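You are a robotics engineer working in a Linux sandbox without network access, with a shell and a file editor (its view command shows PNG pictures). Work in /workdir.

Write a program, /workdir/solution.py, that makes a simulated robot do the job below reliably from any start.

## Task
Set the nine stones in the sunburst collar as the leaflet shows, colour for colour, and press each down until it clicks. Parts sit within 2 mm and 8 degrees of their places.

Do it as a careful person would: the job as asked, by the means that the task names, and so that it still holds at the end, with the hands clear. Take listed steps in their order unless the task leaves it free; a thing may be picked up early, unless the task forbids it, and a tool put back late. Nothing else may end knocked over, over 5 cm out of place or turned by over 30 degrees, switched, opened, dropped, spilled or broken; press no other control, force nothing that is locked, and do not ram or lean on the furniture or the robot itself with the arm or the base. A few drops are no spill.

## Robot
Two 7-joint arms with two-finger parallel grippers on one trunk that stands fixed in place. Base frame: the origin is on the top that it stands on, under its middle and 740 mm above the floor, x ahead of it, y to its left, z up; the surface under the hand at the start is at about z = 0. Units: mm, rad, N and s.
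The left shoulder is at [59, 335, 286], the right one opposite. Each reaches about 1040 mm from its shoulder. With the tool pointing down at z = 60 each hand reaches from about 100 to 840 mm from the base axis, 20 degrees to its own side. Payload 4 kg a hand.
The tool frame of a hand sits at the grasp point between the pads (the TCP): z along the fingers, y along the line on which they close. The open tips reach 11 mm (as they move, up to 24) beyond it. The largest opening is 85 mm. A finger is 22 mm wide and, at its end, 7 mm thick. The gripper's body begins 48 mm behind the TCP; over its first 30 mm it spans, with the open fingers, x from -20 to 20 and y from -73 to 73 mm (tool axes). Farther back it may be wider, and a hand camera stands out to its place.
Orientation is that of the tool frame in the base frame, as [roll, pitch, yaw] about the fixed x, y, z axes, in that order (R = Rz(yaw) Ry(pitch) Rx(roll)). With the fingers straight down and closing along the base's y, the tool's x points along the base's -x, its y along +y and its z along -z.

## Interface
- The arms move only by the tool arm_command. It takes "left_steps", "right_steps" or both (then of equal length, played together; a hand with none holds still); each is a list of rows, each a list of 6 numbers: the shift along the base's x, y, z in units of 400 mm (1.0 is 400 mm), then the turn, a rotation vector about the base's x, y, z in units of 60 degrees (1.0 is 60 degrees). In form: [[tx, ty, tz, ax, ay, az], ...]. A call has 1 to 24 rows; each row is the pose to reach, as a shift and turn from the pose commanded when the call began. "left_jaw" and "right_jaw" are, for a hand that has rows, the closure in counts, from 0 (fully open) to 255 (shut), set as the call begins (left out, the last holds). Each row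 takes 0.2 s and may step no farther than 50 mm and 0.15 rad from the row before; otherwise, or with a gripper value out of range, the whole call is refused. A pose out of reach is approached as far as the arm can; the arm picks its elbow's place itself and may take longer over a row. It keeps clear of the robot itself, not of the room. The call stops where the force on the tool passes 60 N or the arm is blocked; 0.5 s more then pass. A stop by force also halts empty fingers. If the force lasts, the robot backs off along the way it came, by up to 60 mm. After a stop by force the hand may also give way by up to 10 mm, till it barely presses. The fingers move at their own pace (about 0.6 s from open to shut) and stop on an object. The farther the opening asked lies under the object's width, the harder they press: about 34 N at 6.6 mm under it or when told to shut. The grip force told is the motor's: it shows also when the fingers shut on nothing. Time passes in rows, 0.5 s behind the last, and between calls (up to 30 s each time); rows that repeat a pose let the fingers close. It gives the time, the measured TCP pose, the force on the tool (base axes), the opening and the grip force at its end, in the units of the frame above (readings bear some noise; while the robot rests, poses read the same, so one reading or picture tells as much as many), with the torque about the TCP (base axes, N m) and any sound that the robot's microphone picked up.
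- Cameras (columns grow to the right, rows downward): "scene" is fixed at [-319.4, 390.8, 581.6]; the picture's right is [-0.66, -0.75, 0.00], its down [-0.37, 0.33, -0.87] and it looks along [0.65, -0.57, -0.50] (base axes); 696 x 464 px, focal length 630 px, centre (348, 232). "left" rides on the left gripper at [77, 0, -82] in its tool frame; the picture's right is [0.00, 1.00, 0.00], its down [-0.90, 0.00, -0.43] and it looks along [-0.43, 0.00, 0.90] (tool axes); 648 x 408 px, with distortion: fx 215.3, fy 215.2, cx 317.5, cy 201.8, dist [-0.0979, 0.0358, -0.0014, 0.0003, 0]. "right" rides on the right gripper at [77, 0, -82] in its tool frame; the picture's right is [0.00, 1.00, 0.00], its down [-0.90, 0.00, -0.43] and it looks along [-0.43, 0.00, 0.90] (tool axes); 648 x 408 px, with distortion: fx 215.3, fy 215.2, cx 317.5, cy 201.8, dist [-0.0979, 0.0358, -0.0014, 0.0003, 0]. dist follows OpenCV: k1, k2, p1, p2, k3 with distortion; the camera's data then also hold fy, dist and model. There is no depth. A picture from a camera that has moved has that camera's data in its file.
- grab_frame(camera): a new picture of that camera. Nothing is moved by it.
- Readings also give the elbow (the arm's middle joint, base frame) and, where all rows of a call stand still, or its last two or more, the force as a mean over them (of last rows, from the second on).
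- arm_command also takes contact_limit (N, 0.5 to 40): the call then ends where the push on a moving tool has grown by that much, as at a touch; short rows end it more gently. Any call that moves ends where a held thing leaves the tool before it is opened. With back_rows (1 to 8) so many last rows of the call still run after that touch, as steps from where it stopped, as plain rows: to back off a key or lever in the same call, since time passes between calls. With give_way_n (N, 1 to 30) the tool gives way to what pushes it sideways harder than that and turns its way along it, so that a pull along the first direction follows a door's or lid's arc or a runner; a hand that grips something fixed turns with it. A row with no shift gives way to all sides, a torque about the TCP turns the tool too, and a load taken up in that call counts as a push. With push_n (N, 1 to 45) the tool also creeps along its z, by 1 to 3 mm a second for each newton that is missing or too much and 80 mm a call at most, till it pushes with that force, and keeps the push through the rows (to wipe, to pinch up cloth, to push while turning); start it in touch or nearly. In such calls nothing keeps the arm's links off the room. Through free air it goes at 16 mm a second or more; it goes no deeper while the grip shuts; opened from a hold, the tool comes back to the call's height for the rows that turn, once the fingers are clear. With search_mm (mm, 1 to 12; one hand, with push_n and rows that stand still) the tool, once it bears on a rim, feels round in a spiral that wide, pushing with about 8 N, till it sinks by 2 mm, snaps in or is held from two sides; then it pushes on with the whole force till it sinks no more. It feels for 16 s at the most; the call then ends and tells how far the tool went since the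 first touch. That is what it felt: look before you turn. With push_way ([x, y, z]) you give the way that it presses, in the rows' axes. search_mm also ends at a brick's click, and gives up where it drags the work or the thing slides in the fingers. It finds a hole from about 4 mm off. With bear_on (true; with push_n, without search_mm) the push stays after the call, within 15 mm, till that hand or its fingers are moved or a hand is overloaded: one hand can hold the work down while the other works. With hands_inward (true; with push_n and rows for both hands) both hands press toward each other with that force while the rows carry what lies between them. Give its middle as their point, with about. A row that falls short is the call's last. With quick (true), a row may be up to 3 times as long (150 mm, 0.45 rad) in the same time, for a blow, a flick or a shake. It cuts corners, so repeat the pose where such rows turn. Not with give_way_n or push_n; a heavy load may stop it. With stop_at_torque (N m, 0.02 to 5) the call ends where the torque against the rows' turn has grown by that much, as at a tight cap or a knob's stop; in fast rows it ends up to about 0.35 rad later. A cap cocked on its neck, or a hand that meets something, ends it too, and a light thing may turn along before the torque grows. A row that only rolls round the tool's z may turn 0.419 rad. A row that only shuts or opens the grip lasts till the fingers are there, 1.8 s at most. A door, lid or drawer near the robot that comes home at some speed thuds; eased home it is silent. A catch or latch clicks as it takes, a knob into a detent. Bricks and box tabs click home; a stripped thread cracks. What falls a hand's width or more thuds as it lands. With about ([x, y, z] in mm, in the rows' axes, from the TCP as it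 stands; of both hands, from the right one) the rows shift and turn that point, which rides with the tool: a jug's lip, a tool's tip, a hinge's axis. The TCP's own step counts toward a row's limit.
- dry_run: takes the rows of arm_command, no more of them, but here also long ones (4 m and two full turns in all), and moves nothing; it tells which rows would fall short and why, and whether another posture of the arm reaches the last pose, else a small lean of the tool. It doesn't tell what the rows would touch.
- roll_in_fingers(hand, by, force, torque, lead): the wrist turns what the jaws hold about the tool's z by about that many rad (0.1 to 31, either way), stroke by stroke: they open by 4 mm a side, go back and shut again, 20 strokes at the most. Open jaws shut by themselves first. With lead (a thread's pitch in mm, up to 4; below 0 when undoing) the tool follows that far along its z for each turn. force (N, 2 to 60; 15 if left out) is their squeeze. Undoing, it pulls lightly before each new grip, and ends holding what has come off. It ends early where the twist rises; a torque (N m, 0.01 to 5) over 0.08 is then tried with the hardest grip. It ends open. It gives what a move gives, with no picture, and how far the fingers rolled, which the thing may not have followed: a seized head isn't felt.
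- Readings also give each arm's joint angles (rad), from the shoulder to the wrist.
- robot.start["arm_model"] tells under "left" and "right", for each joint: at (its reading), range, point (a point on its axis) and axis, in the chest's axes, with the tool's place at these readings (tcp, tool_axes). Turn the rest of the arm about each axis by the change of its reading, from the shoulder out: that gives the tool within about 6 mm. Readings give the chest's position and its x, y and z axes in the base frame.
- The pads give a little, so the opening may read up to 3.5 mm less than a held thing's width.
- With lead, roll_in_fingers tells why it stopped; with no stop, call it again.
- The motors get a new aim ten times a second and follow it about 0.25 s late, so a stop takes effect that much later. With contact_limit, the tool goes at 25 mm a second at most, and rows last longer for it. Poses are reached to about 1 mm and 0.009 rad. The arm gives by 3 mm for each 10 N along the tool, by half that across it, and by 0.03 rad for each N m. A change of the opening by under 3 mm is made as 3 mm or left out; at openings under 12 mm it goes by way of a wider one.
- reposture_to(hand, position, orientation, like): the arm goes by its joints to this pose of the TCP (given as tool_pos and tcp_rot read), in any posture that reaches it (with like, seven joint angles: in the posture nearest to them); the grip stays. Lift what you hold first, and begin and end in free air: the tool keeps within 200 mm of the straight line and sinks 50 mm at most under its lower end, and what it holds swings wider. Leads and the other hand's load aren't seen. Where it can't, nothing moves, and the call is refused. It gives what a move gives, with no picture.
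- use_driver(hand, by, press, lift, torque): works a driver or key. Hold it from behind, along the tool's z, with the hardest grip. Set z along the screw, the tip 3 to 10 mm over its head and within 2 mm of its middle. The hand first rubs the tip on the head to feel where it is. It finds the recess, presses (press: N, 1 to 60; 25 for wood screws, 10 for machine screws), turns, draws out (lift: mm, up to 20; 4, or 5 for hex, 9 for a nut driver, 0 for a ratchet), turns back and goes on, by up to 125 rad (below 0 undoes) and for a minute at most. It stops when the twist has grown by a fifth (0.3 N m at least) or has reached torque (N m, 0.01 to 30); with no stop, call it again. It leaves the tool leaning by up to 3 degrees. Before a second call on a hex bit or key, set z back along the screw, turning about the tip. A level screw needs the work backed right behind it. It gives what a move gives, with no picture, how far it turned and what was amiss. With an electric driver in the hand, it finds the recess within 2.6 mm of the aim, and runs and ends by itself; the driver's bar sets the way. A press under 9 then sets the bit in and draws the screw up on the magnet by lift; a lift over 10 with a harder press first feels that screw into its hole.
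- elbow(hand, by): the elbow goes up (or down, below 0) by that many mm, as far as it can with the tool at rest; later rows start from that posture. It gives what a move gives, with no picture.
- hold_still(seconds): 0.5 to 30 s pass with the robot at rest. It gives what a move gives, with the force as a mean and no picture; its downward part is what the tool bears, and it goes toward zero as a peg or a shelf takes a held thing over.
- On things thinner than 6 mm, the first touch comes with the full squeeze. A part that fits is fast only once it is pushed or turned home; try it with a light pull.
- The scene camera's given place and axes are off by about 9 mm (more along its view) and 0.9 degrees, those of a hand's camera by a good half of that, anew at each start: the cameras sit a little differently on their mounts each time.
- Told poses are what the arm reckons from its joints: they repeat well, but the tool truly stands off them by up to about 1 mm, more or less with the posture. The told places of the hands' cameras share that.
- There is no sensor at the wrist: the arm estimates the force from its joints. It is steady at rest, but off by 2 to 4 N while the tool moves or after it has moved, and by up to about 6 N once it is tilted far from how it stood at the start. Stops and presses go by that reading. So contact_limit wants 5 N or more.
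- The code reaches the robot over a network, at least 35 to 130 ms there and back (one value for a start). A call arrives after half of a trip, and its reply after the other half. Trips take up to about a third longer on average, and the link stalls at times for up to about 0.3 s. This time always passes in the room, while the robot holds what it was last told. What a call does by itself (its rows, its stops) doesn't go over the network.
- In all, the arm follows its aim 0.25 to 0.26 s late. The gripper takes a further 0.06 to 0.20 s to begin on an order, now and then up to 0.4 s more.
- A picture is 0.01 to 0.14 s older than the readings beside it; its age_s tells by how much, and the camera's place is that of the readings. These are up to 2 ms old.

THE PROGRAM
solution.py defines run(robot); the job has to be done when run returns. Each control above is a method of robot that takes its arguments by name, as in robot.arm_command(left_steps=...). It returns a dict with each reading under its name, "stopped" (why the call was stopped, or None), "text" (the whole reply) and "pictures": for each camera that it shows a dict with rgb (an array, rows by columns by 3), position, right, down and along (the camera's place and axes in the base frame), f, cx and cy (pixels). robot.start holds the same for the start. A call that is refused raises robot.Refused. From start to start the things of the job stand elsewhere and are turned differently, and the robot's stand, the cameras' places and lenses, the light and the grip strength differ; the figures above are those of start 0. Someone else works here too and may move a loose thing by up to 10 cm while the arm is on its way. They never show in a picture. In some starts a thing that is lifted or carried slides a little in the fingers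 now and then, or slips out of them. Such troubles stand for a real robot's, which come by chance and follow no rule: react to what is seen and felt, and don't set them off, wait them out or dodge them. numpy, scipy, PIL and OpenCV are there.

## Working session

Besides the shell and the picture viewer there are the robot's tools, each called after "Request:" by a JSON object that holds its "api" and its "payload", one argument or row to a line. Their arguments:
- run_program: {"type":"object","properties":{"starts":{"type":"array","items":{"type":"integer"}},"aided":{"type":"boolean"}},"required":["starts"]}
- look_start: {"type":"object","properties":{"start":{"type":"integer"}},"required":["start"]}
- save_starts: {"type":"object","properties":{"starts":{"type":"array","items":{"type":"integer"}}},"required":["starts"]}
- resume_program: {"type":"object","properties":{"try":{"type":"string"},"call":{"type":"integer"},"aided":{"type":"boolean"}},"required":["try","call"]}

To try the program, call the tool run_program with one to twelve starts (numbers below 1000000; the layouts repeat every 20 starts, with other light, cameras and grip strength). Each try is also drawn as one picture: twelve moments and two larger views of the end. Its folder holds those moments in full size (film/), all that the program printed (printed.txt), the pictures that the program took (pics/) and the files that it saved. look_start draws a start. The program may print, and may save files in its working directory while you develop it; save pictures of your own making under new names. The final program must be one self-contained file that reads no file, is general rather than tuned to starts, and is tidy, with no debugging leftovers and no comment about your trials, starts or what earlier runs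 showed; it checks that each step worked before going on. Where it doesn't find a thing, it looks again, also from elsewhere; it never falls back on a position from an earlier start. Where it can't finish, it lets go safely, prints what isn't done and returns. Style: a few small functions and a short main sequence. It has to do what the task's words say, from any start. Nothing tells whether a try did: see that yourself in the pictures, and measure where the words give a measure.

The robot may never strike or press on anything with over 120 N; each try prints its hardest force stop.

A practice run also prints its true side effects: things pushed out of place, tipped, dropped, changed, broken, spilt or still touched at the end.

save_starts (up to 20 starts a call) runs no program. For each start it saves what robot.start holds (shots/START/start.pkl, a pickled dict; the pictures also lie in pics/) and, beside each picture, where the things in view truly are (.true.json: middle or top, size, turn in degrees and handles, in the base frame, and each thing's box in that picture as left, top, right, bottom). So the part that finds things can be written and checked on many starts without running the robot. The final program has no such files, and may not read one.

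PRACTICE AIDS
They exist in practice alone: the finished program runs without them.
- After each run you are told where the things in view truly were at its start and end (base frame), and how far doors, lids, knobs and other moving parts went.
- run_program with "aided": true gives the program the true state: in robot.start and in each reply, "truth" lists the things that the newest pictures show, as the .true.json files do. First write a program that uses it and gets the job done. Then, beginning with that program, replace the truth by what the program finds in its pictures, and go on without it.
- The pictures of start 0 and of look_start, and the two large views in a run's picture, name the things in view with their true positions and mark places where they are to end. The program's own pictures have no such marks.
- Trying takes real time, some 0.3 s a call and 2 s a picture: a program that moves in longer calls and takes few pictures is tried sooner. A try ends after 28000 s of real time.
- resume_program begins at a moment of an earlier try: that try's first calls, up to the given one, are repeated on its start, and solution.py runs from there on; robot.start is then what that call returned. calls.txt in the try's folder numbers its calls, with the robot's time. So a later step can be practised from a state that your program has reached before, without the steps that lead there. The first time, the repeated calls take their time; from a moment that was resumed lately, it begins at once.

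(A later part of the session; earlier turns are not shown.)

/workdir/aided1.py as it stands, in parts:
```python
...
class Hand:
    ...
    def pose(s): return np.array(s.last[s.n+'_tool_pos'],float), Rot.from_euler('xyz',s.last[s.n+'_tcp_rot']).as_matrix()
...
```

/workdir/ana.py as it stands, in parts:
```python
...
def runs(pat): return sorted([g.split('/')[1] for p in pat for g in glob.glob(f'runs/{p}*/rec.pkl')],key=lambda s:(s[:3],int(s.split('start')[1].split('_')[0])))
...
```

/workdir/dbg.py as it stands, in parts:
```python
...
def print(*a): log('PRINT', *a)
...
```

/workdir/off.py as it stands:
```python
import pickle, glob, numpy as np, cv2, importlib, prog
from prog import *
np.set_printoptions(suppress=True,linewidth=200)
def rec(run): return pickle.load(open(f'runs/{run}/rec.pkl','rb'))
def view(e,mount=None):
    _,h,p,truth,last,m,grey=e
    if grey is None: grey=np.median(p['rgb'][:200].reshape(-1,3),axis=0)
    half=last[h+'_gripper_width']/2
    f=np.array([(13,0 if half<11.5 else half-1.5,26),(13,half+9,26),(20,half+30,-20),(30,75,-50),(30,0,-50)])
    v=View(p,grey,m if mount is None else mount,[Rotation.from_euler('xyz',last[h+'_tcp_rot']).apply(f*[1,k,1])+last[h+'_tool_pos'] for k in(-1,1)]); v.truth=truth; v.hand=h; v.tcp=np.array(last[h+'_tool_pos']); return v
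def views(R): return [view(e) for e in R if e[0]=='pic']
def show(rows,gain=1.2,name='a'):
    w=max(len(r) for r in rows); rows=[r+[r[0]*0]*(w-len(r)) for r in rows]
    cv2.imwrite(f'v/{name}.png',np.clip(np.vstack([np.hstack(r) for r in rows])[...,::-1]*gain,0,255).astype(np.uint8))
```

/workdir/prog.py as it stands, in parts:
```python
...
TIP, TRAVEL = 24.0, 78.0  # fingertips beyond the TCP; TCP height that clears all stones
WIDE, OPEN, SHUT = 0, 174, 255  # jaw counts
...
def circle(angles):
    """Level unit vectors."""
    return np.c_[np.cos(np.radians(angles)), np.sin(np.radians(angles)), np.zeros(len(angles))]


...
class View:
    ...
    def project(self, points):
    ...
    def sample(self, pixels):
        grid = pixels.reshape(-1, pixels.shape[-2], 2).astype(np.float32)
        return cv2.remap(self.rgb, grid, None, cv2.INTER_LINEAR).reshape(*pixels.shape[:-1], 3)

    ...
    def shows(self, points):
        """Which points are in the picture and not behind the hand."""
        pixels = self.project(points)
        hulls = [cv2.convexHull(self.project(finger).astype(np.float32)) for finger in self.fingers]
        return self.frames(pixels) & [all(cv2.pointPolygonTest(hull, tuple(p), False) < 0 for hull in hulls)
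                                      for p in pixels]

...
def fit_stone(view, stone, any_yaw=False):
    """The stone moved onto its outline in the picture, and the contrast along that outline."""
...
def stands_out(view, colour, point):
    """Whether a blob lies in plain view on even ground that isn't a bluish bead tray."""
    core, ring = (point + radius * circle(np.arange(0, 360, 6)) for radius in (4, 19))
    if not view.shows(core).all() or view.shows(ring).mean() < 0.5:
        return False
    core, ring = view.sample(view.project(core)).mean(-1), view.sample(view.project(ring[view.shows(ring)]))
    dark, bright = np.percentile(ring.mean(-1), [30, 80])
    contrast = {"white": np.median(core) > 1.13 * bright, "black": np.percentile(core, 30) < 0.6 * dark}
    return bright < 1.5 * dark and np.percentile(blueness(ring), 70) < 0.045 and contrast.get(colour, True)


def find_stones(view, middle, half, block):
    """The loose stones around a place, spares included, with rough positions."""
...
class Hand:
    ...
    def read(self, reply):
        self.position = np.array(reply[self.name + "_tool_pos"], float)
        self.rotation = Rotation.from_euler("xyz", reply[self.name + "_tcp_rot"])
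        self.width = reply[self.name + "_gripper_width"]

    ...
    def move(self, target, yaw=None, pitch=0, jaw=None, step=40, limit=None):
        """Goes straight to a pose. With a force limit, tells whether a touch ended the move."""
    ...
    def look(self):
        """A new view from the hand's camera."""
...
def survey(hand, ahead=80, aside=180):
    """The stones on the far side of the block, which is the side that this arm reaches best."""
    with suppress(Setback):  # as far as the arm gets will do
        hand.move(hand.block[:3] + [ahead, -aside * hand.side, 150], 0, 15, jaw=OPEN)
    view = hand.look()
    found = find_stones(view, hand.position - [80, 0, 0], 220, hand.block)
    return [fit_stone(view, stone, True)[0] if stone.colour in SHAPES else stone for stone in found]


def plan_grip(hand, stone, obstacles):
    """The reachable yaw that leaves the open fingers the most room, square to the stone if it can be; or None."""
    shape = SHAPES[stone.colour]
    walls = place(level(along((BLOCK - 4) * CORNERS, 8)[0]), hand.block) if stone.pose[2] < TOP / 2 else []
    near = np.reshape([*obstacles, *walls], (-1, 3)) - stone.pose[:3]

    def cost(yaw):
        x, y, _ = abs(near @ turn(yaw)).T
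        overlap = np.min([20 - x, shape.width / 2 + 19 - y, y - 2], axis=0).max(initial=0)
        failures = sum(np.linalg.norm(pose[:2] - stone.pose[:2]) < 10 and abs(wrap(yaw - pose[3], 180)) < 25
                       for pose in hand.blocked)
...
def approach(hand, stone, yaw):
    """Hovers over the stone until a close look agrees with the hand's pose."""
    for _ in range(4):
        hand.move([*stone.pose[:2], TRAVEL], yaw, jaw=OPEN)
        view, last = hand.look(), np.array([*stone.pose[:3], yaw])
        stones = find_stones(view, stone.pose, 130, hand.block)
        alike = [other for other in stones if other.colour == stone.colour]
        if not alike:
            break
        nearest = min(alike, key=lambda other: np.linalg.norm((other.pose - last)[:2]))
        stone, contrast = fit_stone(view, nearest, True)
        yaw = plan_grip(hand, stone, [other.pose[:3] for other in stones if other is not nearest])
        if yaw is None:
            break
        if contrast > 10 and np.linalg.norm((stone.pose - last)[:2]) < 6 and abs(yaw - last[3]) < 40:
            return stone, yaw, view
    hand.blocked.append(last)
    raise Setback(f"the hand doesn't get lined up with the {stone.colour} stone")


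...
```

```bash
cd /workdir && python - <<'E'
s=open('prog.py').read()
def rep(a,b):
    global s
    assert s.count(a)==1,a
    s=s.replace(a,b)
rep("for radius in (4, 19))","for radius in (5, 19))")
rep('''    core, ring = view.sample(view.project(core)).mean(-1), view.sample(view.project(ring[view.shows(ring)]))
    dark, bright = np.percentile(ring.mean(-1), [30, 80])
    contrast = {"white": np.median(core) > 1.13 * bright, "black": np.percentile(core, 30) < 0.6 * dark}
''','''    shade = np.percentile(view.sample(view.project(core)).mean(-1), 30)  # beside any glint
    ring = view.sample(view.project(ring[view.shows(ring)]))
    dark, bright = np.percentile(ring.mean(-1), [30, 80])
    contrast = {"white": shade > 1.05 * bright, "black": shade < 0.6 * dark}
''')
a=s.index('    for _ in range(4):\n        hand.move([*stone.pose[:2], TRAVEL], yaw, jaw=OPEN)'); b=s.index('    hand.blocked.append(last)')
s=s[:a]+'''    with suppress(Setback):
        for _ in range(4):
            last = np.array([*stone.pose[:3], yaw])
            hand.move([*stone.pose[:2], TRAVEL], yaw, jaw=OPEN)
            view = hand.look()
            stones = find_stones(view, stone.pose, 130, hand.block)
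            alike = [other for other in stones if other.colour == stone.colour]
            if not alike:
                break
            nearest = min(alike, key=lambda other: np.linalg.norm((other.pose - last)[:2]))
            stone, contrast = fit_stone(view, nearest, True)
            yaw = plan_grip(hand, stone, [other.pose[:3] for other in stones if other is not nearest])
            if yaw is None:
                break
            if contrast > 10 and np.linalg.norm((stone.pose - last)[:2]) < 6 and abs(yaw - last[3]) < 40:
                return stone, yaw, view
'''+s[b:]
open('prog.py','w').write(s)
E
cat > t20.py <<'E'
from off import *
import prog
from ana import runs
from multiprocessing import Pool
def job(run):
    R=rec(run); V=views(R); out=[]
    block=np.array([e[2][1] for e in R if e[0]=='calibrate'][0])
    for v in V[6:]:
        far=v.tcp[2]>150
        if not(far or 70<v.tcp[2]<85): continue
        for t in v.truth or []:
            if t['name']!='square stone' or t['centre'][2]>15 or t['tilt']>5: continue
            if not (abs(t['centre'][1]-v.tcp[1])<90 if far else np.hypot(*(v.tcp[:2]-t['centre'][:2]))<10): continue
            col='white' if t['centre'][1]>block[1] else 'black'; got=[]
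            def so(view,colour,point):
                core, ring = (point + radius * circle(np.arange(0, 360, 6)) for radius in (5, 19))
                sh=np.percentile(view.sample(view.project(core)).mean(-1),30); d,b=np.percentile(view.sample(view.project(ring)).mean(-1),[30,80])
                if colour==col and np.hypot(*(point[:2]-t['centre'][:2]))<9: got.append(sh/b if col=='white' else sh/d)
                return False
            prog.stands_out=so; prog.find_stones(v,np.array(t['centre']),50,block)
            out.append((col,far,got[0] if got else np.nan))
    return out
with Pool(2) as p: O=sum(p.map(job,runs(['016','017','018','024'])),[])
for col in('white','black'):
    for far in(True,False):
        a=np.array([o[2] for o in O if o[:2]==(col,far)]); b=np.sort(a[~np.isnan(a)]); print(col,'survey' if far else 'hover',len(a),'no blob',np.isnan(a).sum(),b[:5].round(2),b[-5:].round(2))
E
python t20.py
```

```text
white survey 42 no blob 2 [1.   1.01 1.14 1.16 1.16] [1.23 1.23 1.27 1.3  1.33]
white hover 37 no blob 0 [1.11 1.13 1.17 1.17 1.18] [1.31 1.31 1.31 1.35 1.35]
black survey 92 no blob 7 [0.21 0.22 0.23 0.23 0.24] [0.42 0.43 0.46 0.46 0.5 ]
black hover 90 no blob 0 [0.22 0.24 0.24 0.24 0.26] [0.42 0.43 0.43 0.44 0.44]
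```

```bash
cd /workdir && md5sum prog.py solution.py final_b.py && python -m py_compile prog.py && awk 'length>120' prog.py | wc -l && diff final_b.py prog.py; wc -l prog.py; ls runs | tail -5
```

```text
3630466d5c1527fcbd168e60c6d86d9a  prog.py
e9da87ee4356e95c026e545ccb6e41bc  solution.py
e9da87ee4356e95c026e545ccb6e41bc  final_b.py
0
249c249
<     core, ring = (point + radius * circle(np.arange(0, 360, 6)) for radius in (4, 19))
---
>     core, ring = (point + radius * circle(np.arange(0, 360, 6)) for radius in (5, 19))
252c252,253
<     core, ring = view.sample(view.project(core)).mean(-1), view.sample(view.project(ring[view.shows(ring)]))
---
>     shade = np.percentile(view.sample(view.project(core)).mean(-1), 30)  # beside any glint
>     ring = view.sample(view.project(ring[view.shows(ring)]))
254c255
<     contrast = {"white": np.median(core) > 1.13 * bright, "black": np.percentile(core, 30) < 0.6 * dark}
---
>     contrast = {"white": shade > 1.05 * bright, "black": shade < 0.6 * dark}
486,499c487,502
<     for _ in range(4):
<         hand.move([*stone.pose[:2], TRAVEL], yaw, jaw=OPEN)
<         view, last = hand.look(), np.array([*stone.pose[:3], yaw])
<         stones = find_stones(view, stone.pose, 130, hand.block)
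<         alike = [other for other in stones if other.colour == stone.colour]
<         if not alike:
<             break
<         nearest = min(alike, key=lambda other: np.linalg.norm((other.pose - last)[:2]))
<         stone, contrast = fit_stone(view, nearest, True)
<         yaw = plan_grip(hand, stone, [other.pose[:3] for other in stones if other is not nearest])
<         if yaw is None:
<             break
<         if contrast > 10 and np.linalg.norm((stone.pose - last)[:2]) < 6 and abs(yaw - last[3]) < 40:
<             return stone, yaw, view
---
>     with suppress(Setback):
>         for _ in range(4):
>             last = np.array([*stone.pose[:3], yaw])
>             hand.move([*stone.pose[:2], TRAVEL], yaw, jaw=OPEN)
>             view = hand.look()
>             stones = find_stones(view, stone.pose, 130, hand.block)
>             alike = [other for other in stones if other.colour == stone.colour]
>             if not alike:
>                 break
>             nearest = min(alike, key=lambda other: np.linalg.norm((other.pose - last)[:2]))
>             stone, contrast = fit_stone(view, nearest, True)
>             yaw = plan_grip(hand, stone, [other.pose[:3] for other in stones if other is not nearest])
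>             if yaw is None:
>                 break
>             if contrast > 10 and np.linalg.norm((stone.pose - last)[:2]) < 6 and abs(yaw - last[3]) < 40:
>                 return stone, yaw, view
728 prog.py
023_start220
023_start227
023_start229
023_start232
024_start212
```

```bash
cd /workdir && cat prog.py | sed -n 1,380p
```

```text
"""Sets the nine stones in the sunburst collar, in the leaflet's order, and presses each home.

Lengths are in mm and angles in degrees. A pose is [x, y, z, yaw] in the base frame.
"""
from collections import namedtuple
from contextlib import suppress

import cv2
import numpy as np
from scipy import ndimage
from scipy.optimize import least_squares, minimize
from scipy.spatial.transform import Rotation

Shape = namedtuple("Shape", "outline symmetry width")
Seat = namedtuple("Seat", "colour x y")
Stone = namedtuple("Stone", "colour pose")
Grip = namedtuple("Grip", "ahead twist height")  # how a stone lies in the fingers

ROUND = Shape([(10.35 * np.cos(a), 10.35 * np.sin(a)) for a in np.radians(range(15, 360, 30))], 30, 20)
SQUARE = Shape([(7, -4.8), (7, 4.8), (4.8, 7), (-4.8, 7), (-7, 4.8), (-7, -4.8), (-4.8, -7), (4.8, -7)], 90, 14)
DROP = Shape([(11, 0), (1.4, 6.3), (-3.7, 7.85), (-8.7, 5.3), (-11, 0), (-8.7, -5.3), (-3.7, -7.85), (1.4, -6.3)],
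             360, 15.7)
SHAPES = {"red": ROUND, "white": SQUARE, "black": SQUARE, "purple": DROP, "teal": DROP}

# The leaflet's steps, with each seat's place in the collar (the hub lies toward +x).
SEATS = [Seat("red", 33.8, 0), Seat("white", -0.2, 0), Seat("black", 15.3, 28.5), Seat("black", 15.3, -28.5),
         Seat("purple", -15.45, 36.75), Seat("purple", -15.45, -36.75),
         Seat("teal", 15.05, 60.25), Seat("teal", -26.85, 0), Seat("teal", 15.05, -60.25)]

BLOCK = np.array([61.7, 87.3])  # half sides of the blue block that holds the collar
CORNERS = [[1, -1], [1, 1], [-1, 1], [-1, -1]]
HUB, RECESS = np.array([33.8, 0, 0]), 80.4  # middle and radius of the block's recess
TOP, TRAY = 30.0, 4.0  # height of the block and the seats' rims; of a tray's floor
TIP, TRAVEL = 24.0, 78.0  # fingertips beyond the TCP; TCP height that clears all stones
WIDE, OPEN, SHUT = 0, 174, 255  # jaw counts
DOWN = Rotation.from_euler("y", 180, degrees=True)

# Offsets at which a stone is tried on its seat.
SEARCH = [(0, 0), (1.3, 0), (-1.3, 0), (0, 1.3), (0, -1.3), (0, 0), (2.8, 0), (-2.8, 0),
          (1.6, 1.6), (-1.6, -1.6), (-1.6, 1.6), (1.6, -1.6)]
TRIES = 8  # of each step


class Setback(Exception):
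    """A step didn't work."""


# ---------------------------------------------------------------- geometry

def turn(yaw):
    c, s = np.cos(np.radians(yaw)), np.sin(np.radians(yaw))
    return np.array([[c, -s, 0], [s, c, 0], [0, 0, 1]])


def place(points, pose):
    """Points given in a pose's own frame, in the base frame."""
    return np.asarray(points, float) @ turn(pose[3]).T + pose[:3]


def wrap(angle, period):
    return (angle + period / 2) % period - period / 2


def circle(angles):
    """Level unit vectors."""
    return np.c_[np.cos(np.radians(angles)), np.sin(np.radians(angles)), np.zeros(len(angles))]


def along(polygon, step):
    """Evenly spread points on a counter-clockwise polygon, their outward normals and their lengths."""
    polygon = np.asarray(polygon, float)
    sides = np.roll(polygon, -1, axis=0) - polygon
    lengths = np.linalg.norm(sides, axis=1) + 1e-9
    counts = np.ceil(lengths / step).astype(int)
    side = np.repeat(np.arange(len(sides)), counts)
    share = np.concatenate([(np.arange(n) + 0.5) / n for n in counts])
    normals = sides[side, ::-1] * [1, -1] / lengths[side, None]
    return polygon[side] + sides[side] * share[:, None], normals, (lengths / counts)[side]


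def level(points):
    return np.pad(points, ((0, 0), (0, 1)))


def descend(cost, start, stride):
    """The local minimum of a cost over [x, y, yaw] steps, and its value."""
    simplex = start + np.vstack([np.zeros(3), np.diag(stride)])
    result = minimize(cost, start, method="Nelder-Mead",
                      options={"initial_simplex": simplex, "xatol": stride[0] / 10, "fatol": np.inf})
    return result.x, result.fun


# ---------------------------------------------------------------- seeing

class View:
    """A hand camera's picture, balanced so that the table is grey, with the fingers' bulk in it."""

    def __init__(self, picture, grey, mount, fingers):
        self.picture, self.fingers = picture, fingers
        self.rgb = cv2.GaussianBlur((picture["rgb"] * (120 / grey)).astype(np.float32), (0, 0), 0.6)
        self.remount(mount)

    def remount(self, mount):
        """Corrects the told camera by a shift and a rotation vector in its own axes."""
        told = np.array([self.picture[axis] for axis in ("right", "down", "along")])
        self.eye = self.picture["position"] + mount[:3] @ told
        self.axes = Rotation.from_rotvec(mount[3:]).as_matrix().T @ told

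    def project(self, points):
        lens, local = self.picture, (points - self.eye) @ self.axes.T
        x, y = np.moveaxis(local[..., :2] / np.maximum(local[..., 2:], 1), -1, 0)
        k1, k2, p1, p2, k3 = lens["dist"]
        r = np.minimum(x * x + y * y, 6)
        gain = 1 + r * (k1 + r * (k2 + r * k3))
        return np.stack([lens["f"] * (x * gain + 2 * p1 * x * y + p2 * (r + 2 * x * x)) + lens["cx"],
                         lens["fy"] * (y * gain + 2 * p2 * x * y + p1 * (r + 2 * y * y)) + lens["cy"]], -1)

    def sample(self, pixels):
        grid = pixels.reshape(-1, pixels.shape[-2], 2).astype(np.float32)
        return cv2.remap(self.rgb, grid, None, cv2.INTER_LINEAR).reshape(*pixels.shape[:-1], 3)

    def frames(self, pixels):
        return ((pixels > 4) & (pixels < np.array(self.rgb.shape[1::-1]) - 5)).all(-1)

    def shows(self, points):
        """Which points are in the picture and not behind the hand."""
        pixels = self.project(points)
        hulls = [cv2.convexHull(self.project(finger).astype(np.float32)) for finger in self.fingers]
        return self.frames(pixels) & [all(cv2.pointPolygonTest(hull, tuple(p), False) < 0 for hull in hulls)
                                      for p in pixels]

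    def plan(self, middle, half, step):
        """A square of a level plane: its points and their colours."""
        offsets = np.arange(-half, half + 1, step)
        points = np.stack(np.meshgrid(offsets, offsets, [0], indexing="ij"), -1)[:, :, 0] + middle
        return points, self.sample(self.project(points))


def blueness(rgb):
    return (rgb[..., 2] - rgb[..., :2].mean(-1)) / (rgb.mean(-1) + 10)


def find_block(view):
    """The rough pose of the blue block with its half-round recess, or None."""
    points, rgb = view.plan([300, 0, TOP], 360, 3)
    blue = np.clip(blueness(cv2.blur(rgb, (3, 3))), 0, 0.4)
    grid, matches = view.plan([0, 0, 0], 120, 3)[0], []
    for yaw in range(-180, 180, 5):
        local = grid @ turn(yaw)
        recess = (np.linalg.norm(local - HUB, axis=-1) < RECESS) & (local[..., 0] < 45)
        model = (abs(local[..., :2]) < BLOCK).all(-1) & ~recess
        contrast = np.float32(model / model.sum() - ~model / (~model).sum())
        _, score, _, (col, row) = cv2.minMaxLoc(cv2.matchTemplate(blue, contrast, cv2.TM_CCORR))
        matches.append((score, *points[row + 40, col + 40], yaw))
    score, *pose = max(matches)
    return np.array(pose, float) if score > 0.14 else None


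def block_edges(view, pose, reach):
    """Points on the block's edges, the pixels where they are seen and the edges' normals there."""
    points, normals = map(level, along(BLOCK * CORNERS, 4)[:2])
    facing = (((view.eye - pose[:3]) @ turn(pose[3]) - points) * normals).sum(1) > -3
    rough = reach > 3
    if rough:
        points[facing, 2] = -TOP
    else:
        arc = circle(np.arange(98, 263, 3))
        points, normals = np.vstack([points[~facing], HUB + arc * RECESS]), np.vstack([normals[~facing], -arc])
    pixels = view.project(place(points[:, None] + normals[:, None] * np.linspace(-reach, reach, 41)[:, None], pose))
    rgb, each = view.sample(pixels), np.arange(len(points))
    if rough:
        edge = ndimage.gaussian_filter1d(blueness(rgb), 1.5, axis=1, order=1).argmin(1)
        good = (blueness(rgb[each, np.maximum(edge - 4, 0)]) > 0.2) & (rgb[each, np.minimum(edge + 6, 40)].mean(1) > 40)
    else:
        edge = np.linalg.norm(ndimage.gaussian_filter1d(rgb, 2, axis=1, order=1), axis=2).argmax(1)
        good = blueness(rgb[:, :4].mean(1)) > 0.25
    good &= view.frames(pixels).all(1) & (edge > 1) & (edge < 39)
    tangents = view.project(place(points + np.cross(normals, [0, 0, 1]), pose)) - pixels[:, 20]
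    across = tangents[:, ::-1] * [1, -1] / np.linalg.norm(tangents, axis=1)[:, None]
    return points[good], pixels[each, edge][good], across[good]


def calibrate(views, block):
    """The camera's mount and the block's pose that agree with all views, or None."""
    def misfit(x):
        for view, slack in zip(views, x[10:].reshape(-1, 6)):
            view.remount(x[:6] + slack)
        return np.concatenate([((view.project(place(points, x[6:10])) - pixels) * across).sum(1)
                               for view, (points, pixels, across) in zip(views, edges)])

    start = x = np.r_[np.zeros(6), block, np.zeros(6 * len(views))]
    stiffness = np.r_[np.repeat([0.04, 15], 3), 0, 0, 10, 0, np.tile(np.repeat([3.5, 700], 3), len(views))]
    for reach in (22, 12, 5, 2, 1.5):
        edges = [block_edges(view, x[6:10], reach) for view in views]
        x = least_squares(lambda x: np.r_[misfit(x), (x - start) * stiffness], x,
                          loss="soft_l1", f_scale=reach / 5, x_scale="jac", max_nfev=15).x
        errors = abs(misfit(x))
    return (x[:6], x[6:10]) if len(errors) > 200 and np.median(errors) < 0.45 else None


def fit_collar(view, collar, seats):
    """The collar's pose from the bright rims of its empty seats; it has a little play in the block."""
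    rims = []
    for seat in seats:
        points, normals, _ = along(SHAPES[seat.colour].outline, 1)
        rims.append([level(points + normals * out + [seat.x, seat.y]) for out in (1.15, 2.55)])
    rims = np.concatenate(rims, axis=1)
    rims = rims[:, view.shows(place(rims[1], collar))]

    def cost(step):
        inner, outer = view.sample(view.project(place(rims, collar + np.insert(step, 2, 0)))).mean(-1)
        return step @ step / 3 - np.clip((inner - outer) / (inner + outer + 20), -0.1, 0.15).sum()

    start = min((np.array([x, y, 0.0]) for x in range(-2, 3) for y in range(-2, 3)), key=cost)
    trust = len(seats) / (len(SEATS) + 3)
    return collar + trust * np.insert(descend(cost, start, [0.5, 0.5, 0.5])[0], 2, 0)


def fit_stone(view, stone, any_yaw=False):
    """The stone moved onto its outline in the picture, and the contrast along that outline."""
    shape, (x, y, z, yaw) = SHAPES[stone.colour], stone.pose
    rings = [(1, 8), (0.55, 12)] + [(1, 0)] * (stone.colour != "white")  # white's wall looks like the tray
    body = np.array([(u * size, v * size, height) for size, height in rings for u, v in shape.outline])
    tone = np.eye(3) if stone.colour in ("white", "black") else 2 * np.eye(3) - 0.5  # plays shadows down
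    own = np.median(view.sample(view.project(place(body[body[:, 2] > 0] * [0.7, 0.7, 1], stone.pose))), axis=0)

    def cost(guess, gap):
        hull = cv2.convexHull(view.project(place(body, np.insert(guess, 2, z))).astype(np.float32))[:, 0]
        points, normals, lengths = along(hull, 0.7)
        outer, inner = np.linalg.norm((view.sample(points + gap * np.array([normals, -normals])) - own) @ tone, axis=-1)
        return -np.average(np.clip(outer - inner, -10, 60), weights=lengths)

    yaws = np.arange(0, shape.symmetry, min(shape.symmetry / 2, 30)) if any_yaw else [yaw]
    fits = [descend(lambda g: cost(g, 2) + np.hypot(g[0] - x, g[1] - y) ** 2 / 6, np.array([x, y, a]), [2, 2, 10])
            for a in yaws]
    (x, y, yaw), value = descend(lambda g: cost(g, 0.8), min(fits, key=lambda fit: fit[1])[0], [0.5, 0.5, 2.5])
    return Stone(stone.colour, np.array([x, y, z, wrap(yaw, shape.symmetry)])), -value


def disc(outer, inner=-1):
    """A kernel that averages over a disc or a ring."""
    radius = np.hypot(*np.mgrid[-outer:outer + 1, -outer:outer + 1])
    inside = (radius <= outer) & (radius > inner)
    return np.float32(inside / inside.sum())


def stands_out(view, colour, point):
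    """Whether a blob lies in plain view on even ground that isn't a bluish bead tray."""
    core, ring = (point + radius * circle(np.arange(0, 360, 6)) for radius in (5, 19))
    if not view.shows(core).all() or view.shows(ring).mean() < 0.5:
        return False
    shade = np.percentile(view.sample(view.project(core)).mean(-1), 30)  # beside any glint
    ring = view.sample(view.project(ring[view.shows(ring)]))
    dark, bright = np.percentile(ring.mean(-1), [30, 80])
    contrast = {"white": shade > 1.05 * bright, "black": shade < 0.6 * dark}
    return bright < 1.5 * dark and np.percentile(blueness(ring), 70) < 0.045 and contrast.get(colour, True)


def find_stones(view, middle, half, block):
    """The loose stones around a place, spares included, with rough positions."""
    points, rgb = view.plan([*middle[:2], TRAY + 6], half, 1)
    light = rgb.mean(-1) / (cv2.medianBlur(np.uint8(np.clip(rgb.mean(-1), 0, 255)), 45) + 1.0)
    pale = np.ptp(rgb, axis=-1) < 0.2 * rgb.mean(-1) + 12
    r, g, b = np.moveaxis(rgb + 5, -1, 0)
    masks = {"red": r > 1.7 * np.maximum(g, b), "purple": (b > 1.35 * g) & (r > 1.1 * g),
             "teal": (np.minimum(g, b) > 1.3 * r) & (b > 0.8 * g), "spare": g > 1.45 * b,
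             "black": pale & (light < 0.6), "white": pale & (light > 1.12)}
    stones = []
    for colour, mask in masks.items():
        score = cv2.filter2D(np.float32(mask), -1, disc(7)) - cv2.filter2D(np.float32(mask), -1, disc(19, 15))
        blobs, count = ndimage.label(score > 0.4)
        for index in range(1, count + 1):
            point = np.average(points[blobs == index], axis=0, weights=score[blobs == index] - 0.39)
            local = (point - block[:3]) @ turn(block[3])
            on_block = (abs(local[:2]) < BLOCK).all() or (abs(local[:2]) < [BLOCK[0] + 25, 14]).all()
            known = any(np.linalg.norm((stone.pose[:3] - point)[:2]) < 13 for stone in stones)
            nearby = point[0] < block[0] + 170 and np.linalg.norm(local[:2]) < 350
            if nearby and not (on_block or known) and stands_out(view, colour, point):
                stones.append(Stone(colour, np.array([*point[:2], TRAY, 0])))
    return stones


def find_stray(view, bare, collar, colour, filled):
    """A stone that lies where the bare block showed none, other than in the filled seats; or None."""
    points, now = view.plan(collar[:3] + [0, 0, 7], 95, 1)
    free = np.float32((abs((points - collar[:3]) @ turn(collar[3]))[..., :2] < BLOCK - 2).all(-1))
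    for seat in filled:
        outline = place(level(np.array(SHAPES[seat.colour].outline) * 1.3 + [seat.x, seat.y]), collar)
        cv2.fillConvexPoly(free, np.int32((outline - points[0, 0])[:, 1::-1].round()), 0)
    score = np.inf
    for play in [np.zeros(3), *1.2 * circle(range(0, 360, 60))]:
        before = bare.sample(bare.project(points + play))
        change = cv2.filter2D((now - before * np.median(now / (before + 1))) * free[..., None], -1, disc(6))
        score = np.minimum(score, abs(change.mean(-1)) + 1.5 * np.ptp(change, axis=-1))
    if score.max() < 45:
        return None
    blobs, _ = ndimage.label(score > 0.8 * score.max())
    x, y, _ = points[blobs == blobs.flat[score.argmax()]].mean(0)
    return fit_stone(view, Stone(colour, np.array([x, y, TOP - 2, 0])), True)[0]


# ---------------------------------------------------------------- moving

def opening(width):
    """The jaw count that leaves room on both sides of a width."""
    return max(SHUT - 3 * (width + 7), WIDE)


def attitude(yaw, pitch=0):
    return Rotation.from_euler("ZY", [yaw, pitch], degrees=True) * DOWN


class Hand:
    """One arm. Rows count from the commanded pose, so that pose is tracked as the aim."""

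    def __init__(self, robot, name):
        self.robot, self.name, self.side = robot, name, 1 if name == "left" else -1
        self.read(robot.start)
        self.aim, self.aim_turn = self.position, self.rotation
        self.mount, self.grey = np.zeros(6), None
        self.block = self.collar = self.bare = self.touch_level = None
        self.grip = self.source = None  # how the stone in work is held, and where it came from
        self.places, self.blocked = [], []  # poses of all grips tried, and of those that failed
        self.clicked = False

    def call(self, control, **arguments):
        reply = getattr(self.robot, control)(**arguments)
        self.clicked |= "snap" in str(reply.get("heard"))
        return reply

    def read(self, reply):
        self.position = np.array(reply[self.name + "_tool_pos"], float)
        self.rotation = Rotation.from_euler("xyz", reply[self.name + "_tcp_rot"])
        self.width = reply[self.name + "_gripper_width"]

    def angles(self, rotation):
        """Yaw, within the wrist's range, and pitch."""
        yaw, pitch, _ = (rotation * DOWN.inv()).as_euler("ZYX", degrees=True)
        return np.array([wrap(yaw - 80 * self.side, 360) + 80 * self.side, pitch])

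    def move(self, target, yaw=None, pitch=0, jaw=None, step=40, limit=None):
        """Goes straight to a pose. With a force limit, tells whether a touch ended the move."""
        start, origin = self.angles(self.aim_turn), self.aim
        shift, swing = np.asarray(target[:3]) - origin, [start[0] if yaw is None else yaw, pitch] - start
        count = int(max(np.linalg.norm(shift) / step, np.linalg.norm(swing) / 8)) + 1
        if count > 24:
            return (self.move(origin + shift / 2, *(start + swing / 2), jaw, step, limit)
                    or self.move(origin + shift, *(start + swing), jaw, step, limit))
        turns = [attitude(*(start + swing * (i + 1) / count)) for i in range(count)]
        order = {self.name + "_steps": [[*(shift * (i + 1) / count / 400),
                                         *(row * self.aim_turn.inv()).as_rotvec(degrees=True) / 60]
                                        for i, row in enumerate(turns)]}
        if jaw is not None:
            order[self.name + "_jaw"] = int(jaw)
        if limit:
            order["contact_limit"] = limit
        reply = self.call("arm_command", **order)
        self.read(reply)
        touched = bool(limit) and "as was asked" in str(reply["stopped"])
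        done = (self.position - origin) @ shift / (shift @ shift) if touched else 1
        self.aim, self.aim_turn = origin + shift * done, turns[-1]
        if not touched:
            self.settle(reply, 0 if limit else 0.2)
        return touched

    def settle(self, reply, share):
        """Draws the aim toward the measured pose, and all the way where a move ended short."""
        slip, twist = self.position - self.aim, (self.rotation * self.aim_turn.inv()).as_rotvec()
        short = reply["stopped"] or "out of reach" in reply["text"]
        share = 1 if short else share
        self.aim, self.aim_turn = self.aim + slip * share, Rotation.from_rotvec(twist * share) * self.aim_turn
        if reply["stopped"] or (short and np.linalg.norm(slip) > 15):
            raise Setback(reply["stopped"] or f"the {self.name} arm fell short")

    def to_height(self, z, **how):
        return self.move([*self.aim[:2], z], **how)

    def fingers(self, jaw):
        self.move(self.aim, jaw=jaw)
```

```bash
cd /workdir && cat prog.py | sed -n 381,760p
```

```text
    def reaches(self, pose):
        """Whether the level hand gets over a pose and down to it."""
        swing = pose[3] - self.angles(self.aim_turn)[0]
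        over = np.r_[([*pose[:2], TRAVEL] - self.aim) / 400, 0, 0, swing / 60]
        down = over - [0, 0, (TRAVEL - TIP - pose[2]) / 400, 0, 0, 0]
        rows = np.vstack([np.linspace(over / 12, over, 12), down])
        return "short" not in self.call("dry_run", **{self.name + "_steps": rows.tolist()})["text"]

    def look(self):
        """A new view from the hand's camera."""
        picture = self.call("grab_frame", camera=self.name)["pictures"][self.name]
        if self.grey is None:
            self.grey = np.median(picture["rgb"][:200].reshape(-1, 3), axis=0)
        half = self.width / 2
        finger = np.array([(13, 0 if self.grip else half - 1.5, 26), (13, half + 9, 26), (20, half + 30, -20),
                           (30, 75, -50), (30, 0, -50)])
        fingers = [self.rotation.apply(finger * [1, side, 1]) + self.position for side in (-1, 1)]
        return View(picture, self.grey, self.mount, fingers)

    def unfold(self):
        """Takes up the resting pose beside the work, in a posture that leaves the wrist room to turn."""
        self.move([330, self.aim[1], 340])
        rest, turned = np.array([260.0, 480 * self.side, 320]), attitude(90 * self.side)
        reply = self.robot.reposture_to(hand=self.name, position=rest.tolist(), like=[-0.63, 0.2, 0, 1.7, 0, 1.2, 2.2],
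                                        orientation=turned.as_euler("xyz").tolist())
        self.read(reply)
        self.aim, self.aim_turn = rest, turned
        self.settle(reply, 0.2)

    def enter(self):
        """Goes high over the middle of the table."""
        self.move([330, 0, 300], 0)

    def leave(self):
        self.enter()
        self.move([260, 480 * self.side, 320], 90 * self.side)


# ---------------------------------------------------------------- the steps

def look_down(hand):
    """A picture of the whole block, always from the same pose."""
    hand.move(place([BLOCK[0], 0, 65], hand.block), hand.block[3], jaw=OPEN)
    return hand.look()


def measure_block(hand):
    """Finds the block, calibrates the hand's camera on it and feels the height of its top."""
    for x, y, z in ((300, 0, 180), (330, 60, 220), (260, -60, 220), (300, 0, 260)):
        hand.mount = np.zeros(6)
        hand.move([x, y, z], 0, 20, jaw=WIDE)
        block = find_block(hand.look())
        if block is None:
            continue
        views = []
        for yaw, pitch, height in ((160, 0, 90), (80, 0, 90), (0, 22, 110), (0, 0, 100)):
            hand.move([*block[:2], height], yaw * hand.side, pitch)
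            views.append(hand.look())
        fit = calibrate(views, block)
        if fit:
            hand.mount, hand.block = fit
            hand.bare = look_down(hand)
            hand.collar = fit_collar(hand.bare, hand.block, SEATS)
            hand.move(place([BLOCK[0] - 3, 0, TIP + 10], hand.block))
            touched = hand.to_height(TOP + TIP - 8, step=1, limit=7)
            hand.touch_level = hand.position[2]
            hand.to_height(TRAVEL)
            if touched and abs(hand.touch_level - TOP - TIP) < 5:
                return
    raise Setback("the collar wasn't found")


def survey(hand, ahead=80, aside=180):
    """The stones on the far side of the block, which is the side that this arm reaches best."""
    with suppress(Setback):  # as far as the arm gets will do
        hand.move(hand.block[:3] + [ahead, -aside * hand.side, 150], 0, 15, jaw=OPEN)
    view = hand.look()
    found = find_stones(view, hand.position - [80, 0, 0], 220, hand.block)
    return [fit_stone(view, stone, True)[0] if stone.colour in SHAPES else stone for stone in found]


def plan_grip(hand, stone, obstacles):
    """The reachable yaw that leaves the open fingers the most room, square to the stone if it can be; or None."""
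    shape = SHAPES[stone.colour]
    walls = place(level(along((BLOCK - 4) * CORNERS, 8)[0]), hand.block) if stone.pose[2] < TOP / 2 else []
    near = np.reshape([*obstacles, *walls], (-1, 3)) - stone.pose[:3]

    def cost(yaw):
        x, y, _ = abs(near @ turn(yaw)).T
        overlap = np.min([20 - x, shape.width / 2 + 19 - y, y - 2], axis=0).max(initial=0)
        failures = sum(np.linalg.norm(pose[:2] - stone.pose[:2]) < 10 and abs(wrap(yaw - pose[3], 180)) < 25
                       for pose in hand.blocked)
        return abs(yaw) + 100 * overlap + 400 * failures + (250 if askew(stone, yaw) else 0)

    yaws = stone.pose[3] + np.arange(-360, 361, 30)
    yaws = sorted(yaws[abs(yaws - 80 * hand.side) < 170], key=cost)
    return next((yaw for yaw in yaws if hand.reaches([*stone.pose[:3], yaw])), None)


def askew(stone, yaw):
    """Whether jaws at this yaw would miss the stone's two opposite sides."""
    return abs(wrap(stone.pose[3] - yaw, min(SHAPES[stone.colour].symmetry, 180))) > 15


def approach(hand, stone, yaw):
    """Hovers over the stone until a close look agrees with the hand's pose."""
    with suppress(Setback):
        for _ in range(4):
            last = np.array([*stone.pose[:3], yaw])
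            hand.move([*stone.pose[:2], TRAVEL], yaw, jaw=OPEN)
            view = hand.look()
            stones = find_stones(view, stone.pose, 130, hand.block)
            alike = [other for other in stones if other.colour == stone.colour]
            if not alike:
                break
            nearest = min(alike, key=lambda other: np.linalg.norm((other.pose - last)[:2]))
            stone, contrast = fit_stone(view, nearest, True)
            yaw = plan_grip(hand, stone, [other.pose[:3] for other in stones if other is not nearest])
            if yaw is None:
                break
            if contrast > 10 and np.linalg.norm((stone.pose - last)[:2]) < 6 and abs(yaw - last[3]) < 40:
                return stone, yaw, view
    hand.blocked.append(last)
    raise Setback(f"the hand doesn't get lined up with the {stone.colour} stone")


def straddle(hand, stone, yaw, width):
    """Lowers the open fingers on both sides of a stone; tells the height of what they touch."""
    hand.move([*stone.pose[:2], TRAVEL], yaw, jaw=opening(width))
    if not hand.to_height(stone.pose[2] + TIP + 16, step=5, limit=12):
        hand.to_height(stone.pose[2] + TIP - 12, step=1.5, limit=7)
    return TOP + hand.position[2] - hand.touch_level


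def square_up(hand, yaw):
    """Turns the jaws about the twelve-sided stone to where they close farthest, which is on two flats."""
    yaws, widths = yaw + np.array([0, 10, -10]), []
    for trial in yaws:
        hand.move(hand.aim, trial)
        hand.fingers(SHUT)
        widths.append(hand.width)
        hand.fingers(opening(ROUND.width))
    narrowest = np.angle(-np.exp(12j * np.radians(yaws)) @ widths, deg=True) / 12
    hand.move(hand.aim, yaw + wrap(narrowest - yaw, ROUND.symmetry))


def holds(hand, colour):
    return abs(hand.width - SHAPES[colour].width) < 1.2


def pick(hand, stone, yaw):
    """Feels for the floor beside the stone, and grips it just high enough to clear a seat's rim."""
    stone, yaw, view = approach(hand, stone, yaw)
    shape, grasp = SHAPES[stone.colour], np.array([*stone.pose[:3], yaw])
    hand.places.append(grasp)
    hand.blocked.append(grasp)  # until it has worked
    if askew(stone, yaw):
        move_away(hand, stone, yaw, hand.places[0])
    felt = straddle(hand, stone, yaw, shape.width)
    if felt > TRAY + 5.5:
        raise Setback("something is under the fingers")
    floor = felt if felt < TRAY + 1.5 else TRAY  # else a finger is on the tray's rim
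    bottom = hand.touch_level + floor - TOP
    stone, _ = fit_stone(view, Stone(stone.colour, np.array([*stone.pose[:2], floor, stone.pose[3]])))
    hand.to_height(max(bottom + 4.6, hand.position[2] + 1))
    if shape is ROUND:
        square_up(hand, yaw)
    hand.fingers(SHUT)
    if not holds(hand, stone.colour):
        let_go(hand)
        raise Setback(f"the {stone.colour} stone isn't between the fingers")
    hand.blocked.pop()
    yaw = hand.angles(hand.rotation)[0]
    hand.source = np.array([*hand.position[:2], floor, yaw])
    hand.grip = Grip(((stone.pose[:3] - hand.position) @ turn(yaw))[0], stone.pose[3] - yaw, hand.position[2] - bottom)
    hand.to_height(TRAVEL)


def feel_in(hand, seat, empty):
    """Lowers the held stone on its seat, and around it, until it sinks below the rim."""
    grip, yaw = hand.grip, hand.collar[3]
    if SHAPES[seat.colour] is DROP:
        yaw += 180 * hand.side * (abs(wrap(grip.twist, 360)) > 90) - wrap(grip.twist, 180)
    hand.move(place([25, 0, TRAVEL - TOP], [*place([seat.x, seat.y, 0], hand.collar), yaw]), yaw)
    hand.collar = fit_collar(hand.look(), hand.collar, empty)
    middle = place([seat.x, seat.y, 0], hand.collar) - turn(yaw) @ [grip.ahead, 0, 0]
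    rim = hand.touch_level + grip.height
    hand.move([*middle[:2], TRAVEL - 6])
    for offset in SEARCH:
        hand.move([*(middle[:2] + offset), rim + 4])
        if holds(hand, seat.colour):
            hand.to_height(rim - 8, step=1, limit=7)
        if not holds(hand, seat.colour):
            raise Setback(f"the {seat.colour} stone has slipped")
        if hand.clicked or hand.position[2] < rim - 2.1:
            return
        rim = max(rim, hand.position[2])  # the stone may have slid down in the fingers
        hand.to_height(rim + 4)
    raise Setback(f"the {seat.colour} stone doesn't find its seat")


def let_go(hand):
    hand.fingers(opening(hand.width))
    hand.grip = None
    hand.to_height(TRAVEL)


def press_top(hand, seat, limits):
    """Presses with the shut fingertips on a seat; tells how high over the rim they were stopped."""
    for limit in limits:
        hand.move(place([seat.x, seat.y, TRAVEL - TOP], hand.collar), jaw=SHUT)
        hand.to_height(hand.touch_level + 15)
        hand.to_height(hand.touch_level - 15, step=1.5, limit=limit)
        height = hand.position[2] - hand.touch_level
        hand.to_height(TRAVEL)
        if hand.clicked or height < 5:
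            break
    return height


def press_home(hand, seat):
    """Presses the stone until it clicks: first in the grip, then with the fingertips."""
    if not hand.clicked:
        hand.to_height(hand.aim[2] - 22, step=1, limit=28)
    let_go(hand)
    if not hand.clicked:
        press_top(hand, seat, [30, 40])
    if not hand.clicked:
        raise Setback(f"the {seat.colour} stone doesn't click")


def put_back(hand):
    """Sets a held stone down at its source, and leaves the hand clear."""
    with suppress(Setback):
        hand.to_height(max(hand.aim[2], TRAVEL))
        if hand.grip and hand.width > 5:
            hand.move([*hand.source[:2], TRAVEL], hand.source[3])
    with suppress(Setback):
        if hand.grip and hand.width > 5:
            hand.to_height(TIP - 8, step=2.5, limit=8)
    if hand.grip:
        let_go(hand)


def move_away(hand, stone, yaw, target):
    """Takes a stone that lies badly by any two sides, to be put back at a free place and picked anew."""
    straddle(hand, stone, yaw, 20)
    lowest = hand.touch_level + stone.pose[2] - TOP + 3.5  # any lower, the fingers could take a seat's rim
    hand.to_height(max(hand.position[2] + 1, lowest))
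    hand.fingers(SHUT)
    hand.grip, hand.source = Grip(0, 0, 0), target
    raise Setback(f"the {stone.colour} stone has to be laid down again")


def account_for(hand, seat, filled):
    """After a setback, clears the block of a stone left on it; tells whether that stone is home after all."""
    middle = place([seat.x, seat.y, 0], hand.collar)
    stray = find_stray(look_down(hand), hand.bare, hand.collar, seat.colour, filled)
    if not hand.clicked and (stray is None or np.linalg.norm((stray.pose[:3] - middle)[:2]) < 2):
        if press_top(hand, seat, [7, 30]) > 5:
            stray = stray or Stone(seat.colour, np.r_[middle, hand.collar[3]])
    if stray and not hand.clicked:
        yaw = plan_grip(hand, stray, [place([other.x, other.y, 0], hand.collar) for other in filled])
        if yaw is None:
            raise Setback(f"the {seat.colour} stone lies out of reach")
        hand.blocked.append(np.array([*stray.pose[:3], yaw]))
        move_away(hand, stray, yaw, hand.source)
    return hand.clicked


class Bench:
    """Both hands, of which one works at a time, and the stones that they have seen."""

    def __init__(self, robot):
        self.hands, self.active = [Hand(robot, "left"), Hand(robot, "right")], None
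        self.stones, self.empty = {}, list(SEATS)
        self.troubles = (Setback, robot.Refused)

    def use(self, hand):
        """Brings a hand over the work, once the other is out of its way."""
        if hand is not self.active:
            if self.active:
                self.active.leave()
            self.active = hand
            hand.enter()
        return hand

    def prepare(self, hand):
        measure_block(self.use(hand))
        self.stones[hand] = survey(hand)

    def find(self, colour):
        """A stone of this colour and the hand that saw it; looks again, from several places, if none is known."""
        hands = sorted(self.hands, key=lambda hand: hand is not self.active)
        spots = [(80, 180), (20, 250), (40, 90)]
        for looker, spot in [(None, None)] + [(hand, spot) for spot in spots for hand in hands]:
            if looker:
                self.stones[looker] = survey(self.use(looker), *spot)
            for hand in hands:
                for index, stone in enumerate(self.stones[hand]):
                    if stone.colour == colour:
                        return hand, self.stones[hand].pop(index)
        raise Setback(f"no {colour} stone was found")

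    def fetch(self, colour):
        """Picks up a stone of this colour with a hand that reaches it."""
        finder, stone = self.find(colour)
        for hand in sorted(self.hands, key=lambda hand: hand is not finder):
            yaw = plan_grip(self.use(hand), stone, [other.pose[:3] for other in self.stones[finder]])
            if yaw is not None:
                return pick(hand, stone, yaw)
        raise Setback(f"the {colour} stone is out of reach")

    def fill(self, seat):
        """Sets one stone. If the last try already lifted one, that stone is accounted for first."""
        filled = [other for other in SEATS if other not in self.empty]
        if self.active.source is None or not account_for(self.active, seat, filled):
            self.active.source, self.active.clicked = None, False
            self.fetch(seat.colour)
            feel_in(self.active, seat, self.empty)
            press_home(self.active, seat)
        self.active.source, self.active.clicked = None, False
        self.empty.remove(seat)

    def attempt(self, step, subject):
        """Tries a step until it works, and frees the working hand after each setback."""
        for _ in range(TRIES):
            try:
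                step(subject)
                return True
            except self.troubles as setback:
                print("Setback:", setback)
                if self.active:
                    with suppress(*self.troubles):
                        put_back(self.active)
        return False


def run(robot):
    bench = Bench(robot)
    steps = [(step, hand) for step in (Hand.unfold, bench.prepare) for hand in bench.hands]
    for step, subject in steps + [(bench.fill, seat) for seat in SEATS]:
        if not bench.attempt(step, subject):
            break
    if bench.active:
        bench.attempt(Hand.enter, bench.active)
    for seat in bench.empty:
        print(f"Not done: the {seat.colour} stone at ({seat.x}, {seat.y}) of the collar.")
```

```bash
cd /workdir && ls -la --time-style=full-iso runs | tail -20; ls runs/024_start212; cat runs/024_start212/printed.txt | head -30; ls -la --time-style=full-iso prog.py solution.py final_b.py; cat ends.py
```

```text
drwxr-xr-x   4 agent agent 4096 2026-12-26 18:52:23.566351093 +0000 020_start107
drwxr-xr-x   4 agent agent 4096 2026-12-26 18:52:12.134350675 +0000 020_start108
drwxr-xr-x   4 agent agent 4096 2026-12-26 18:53:41.202353930 +0000 020_start109
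drwxr-xr-x   4 agent agent 4096 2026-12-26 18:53:47.514354161 +0000 020_start110
drwxr-xr-x   4 agent agent 4096 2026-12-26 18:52:18.914350923 +0000 020_start111
drwxr-xr-x   3 agent agent 4096 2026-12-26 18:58:13.018363865 +0000 021_start109
drwxr-xr-x   4 agent agent 4096 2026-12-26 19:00:20.126368511 +0000 022_start13
drwxr-xr-x   4 agent agent 4096 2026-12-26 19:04:37.030377900 +0000 023_start212
drwxr-xr-x   4 agent agent 4096 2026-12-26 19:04:52.286378458 +0000 023_start213
drwxr-xr-x   4 agent agent 4096 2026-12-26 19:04:23.806377417 +0000 023_start214
drwxr-xr-x   4 agent agent 4096 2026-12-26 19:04:17.626377191 +0000 023_start215
drwxr-xr-x   4 agent agent 4096 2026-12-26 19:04:19.410377256 +0000 023_start216
drwxr-xr-x   4 agent agent 4096 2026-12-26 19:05:02.366378826 +0000 023_start217
drwxr-xr-x   4 agent agent 4096 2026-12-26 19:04:28.846377601 +0000 023_start218
drwxr-xr-x   4 agent agent 4096 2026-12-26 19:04:32.246377726 +0000 023_start219
drwxr-xr-x   4 agent agent 4096 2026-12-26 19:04:14.070377061 +0000 023_start220
drwxr-xr-x   4 agent agent 4096 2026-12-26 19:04:54.450378537 +0000 023_start227
drwxr-xr-x   4 agent agent 4096 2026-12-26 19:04:28.270377580 +0000 023_start229
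drwxr-xr-x   4 agent agent 4096 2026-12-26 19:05:08.538379052 +0000 023_start232
drwxr-xr-x   4 agent agent 4096 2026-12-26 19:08:55.542387349 +0000 024_start212
calls.txt
film
film.png
log.txt
pics
printed.txt
rec.pkl
solution.py
-rw-r--r-- 1 agent agent 34893 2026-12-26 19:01:05.570011847 +0000 final_b.py
-rw-r--r-- 1 agent agent 35005 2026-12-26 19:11:52.694551036 +0000 prog.py
-rw-r--r-- 1 agent agent 34893 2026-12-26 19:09:03.601559035 +0000 solution.py
import cv2,glob,sys,numpy as np
from ana import runs
rows=[];row=[]
for d in sorted(glob.glob(f'runs/{sys.argv[1]}_start*'),key=lambda s:int(s.split('start')[1])):
    im=cv2.imread(sorted(glob.glob(d+'/film/*.png'))[-1]); f=im.astype(float)
    m=((f[...,0]>1.35*f[...,2])&(f[...,0]>1.25*f[...,1])&(f[...,0]>40)).astype(np.uint8); m[:im.shape[0]//4]=0
    m=cv2.morphologyEx(m,cv2.MORPH_CLOSE,np.ones((15,15)))
    n,l,st,c=cv2.connectedComponentsWithStats(m); k=1+st[1:,4].argmax(); x,y=st[k,0]+st[k,2]//2,st[k,1]+st[k,3]//2
    t=cv2.resize(im[y-42:y+38,x-53:x+53],(318,240),interpolation=cv2.INTER_CUBIC); cv2.putText(t,d.split('start')[1],(4,16),0,.55,(0,255,255),1); row.append(t)
    if len(row)==4: rows.append(np.hstack(row)); row=[]
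if row: rows.append(np.hstack(row+[row[0]*0]*(4-len(row))))
cv2.imwrite('v/ends.png',np.vstack(rows)); print(im.shape)
```

```bash
cd /workdir && cp prog.py solution.py && cp prog.py final_c.py && md5sum solution.py
```

```text
3630466d5c1527fcbd168e60c6d86d9a  solution.py
```

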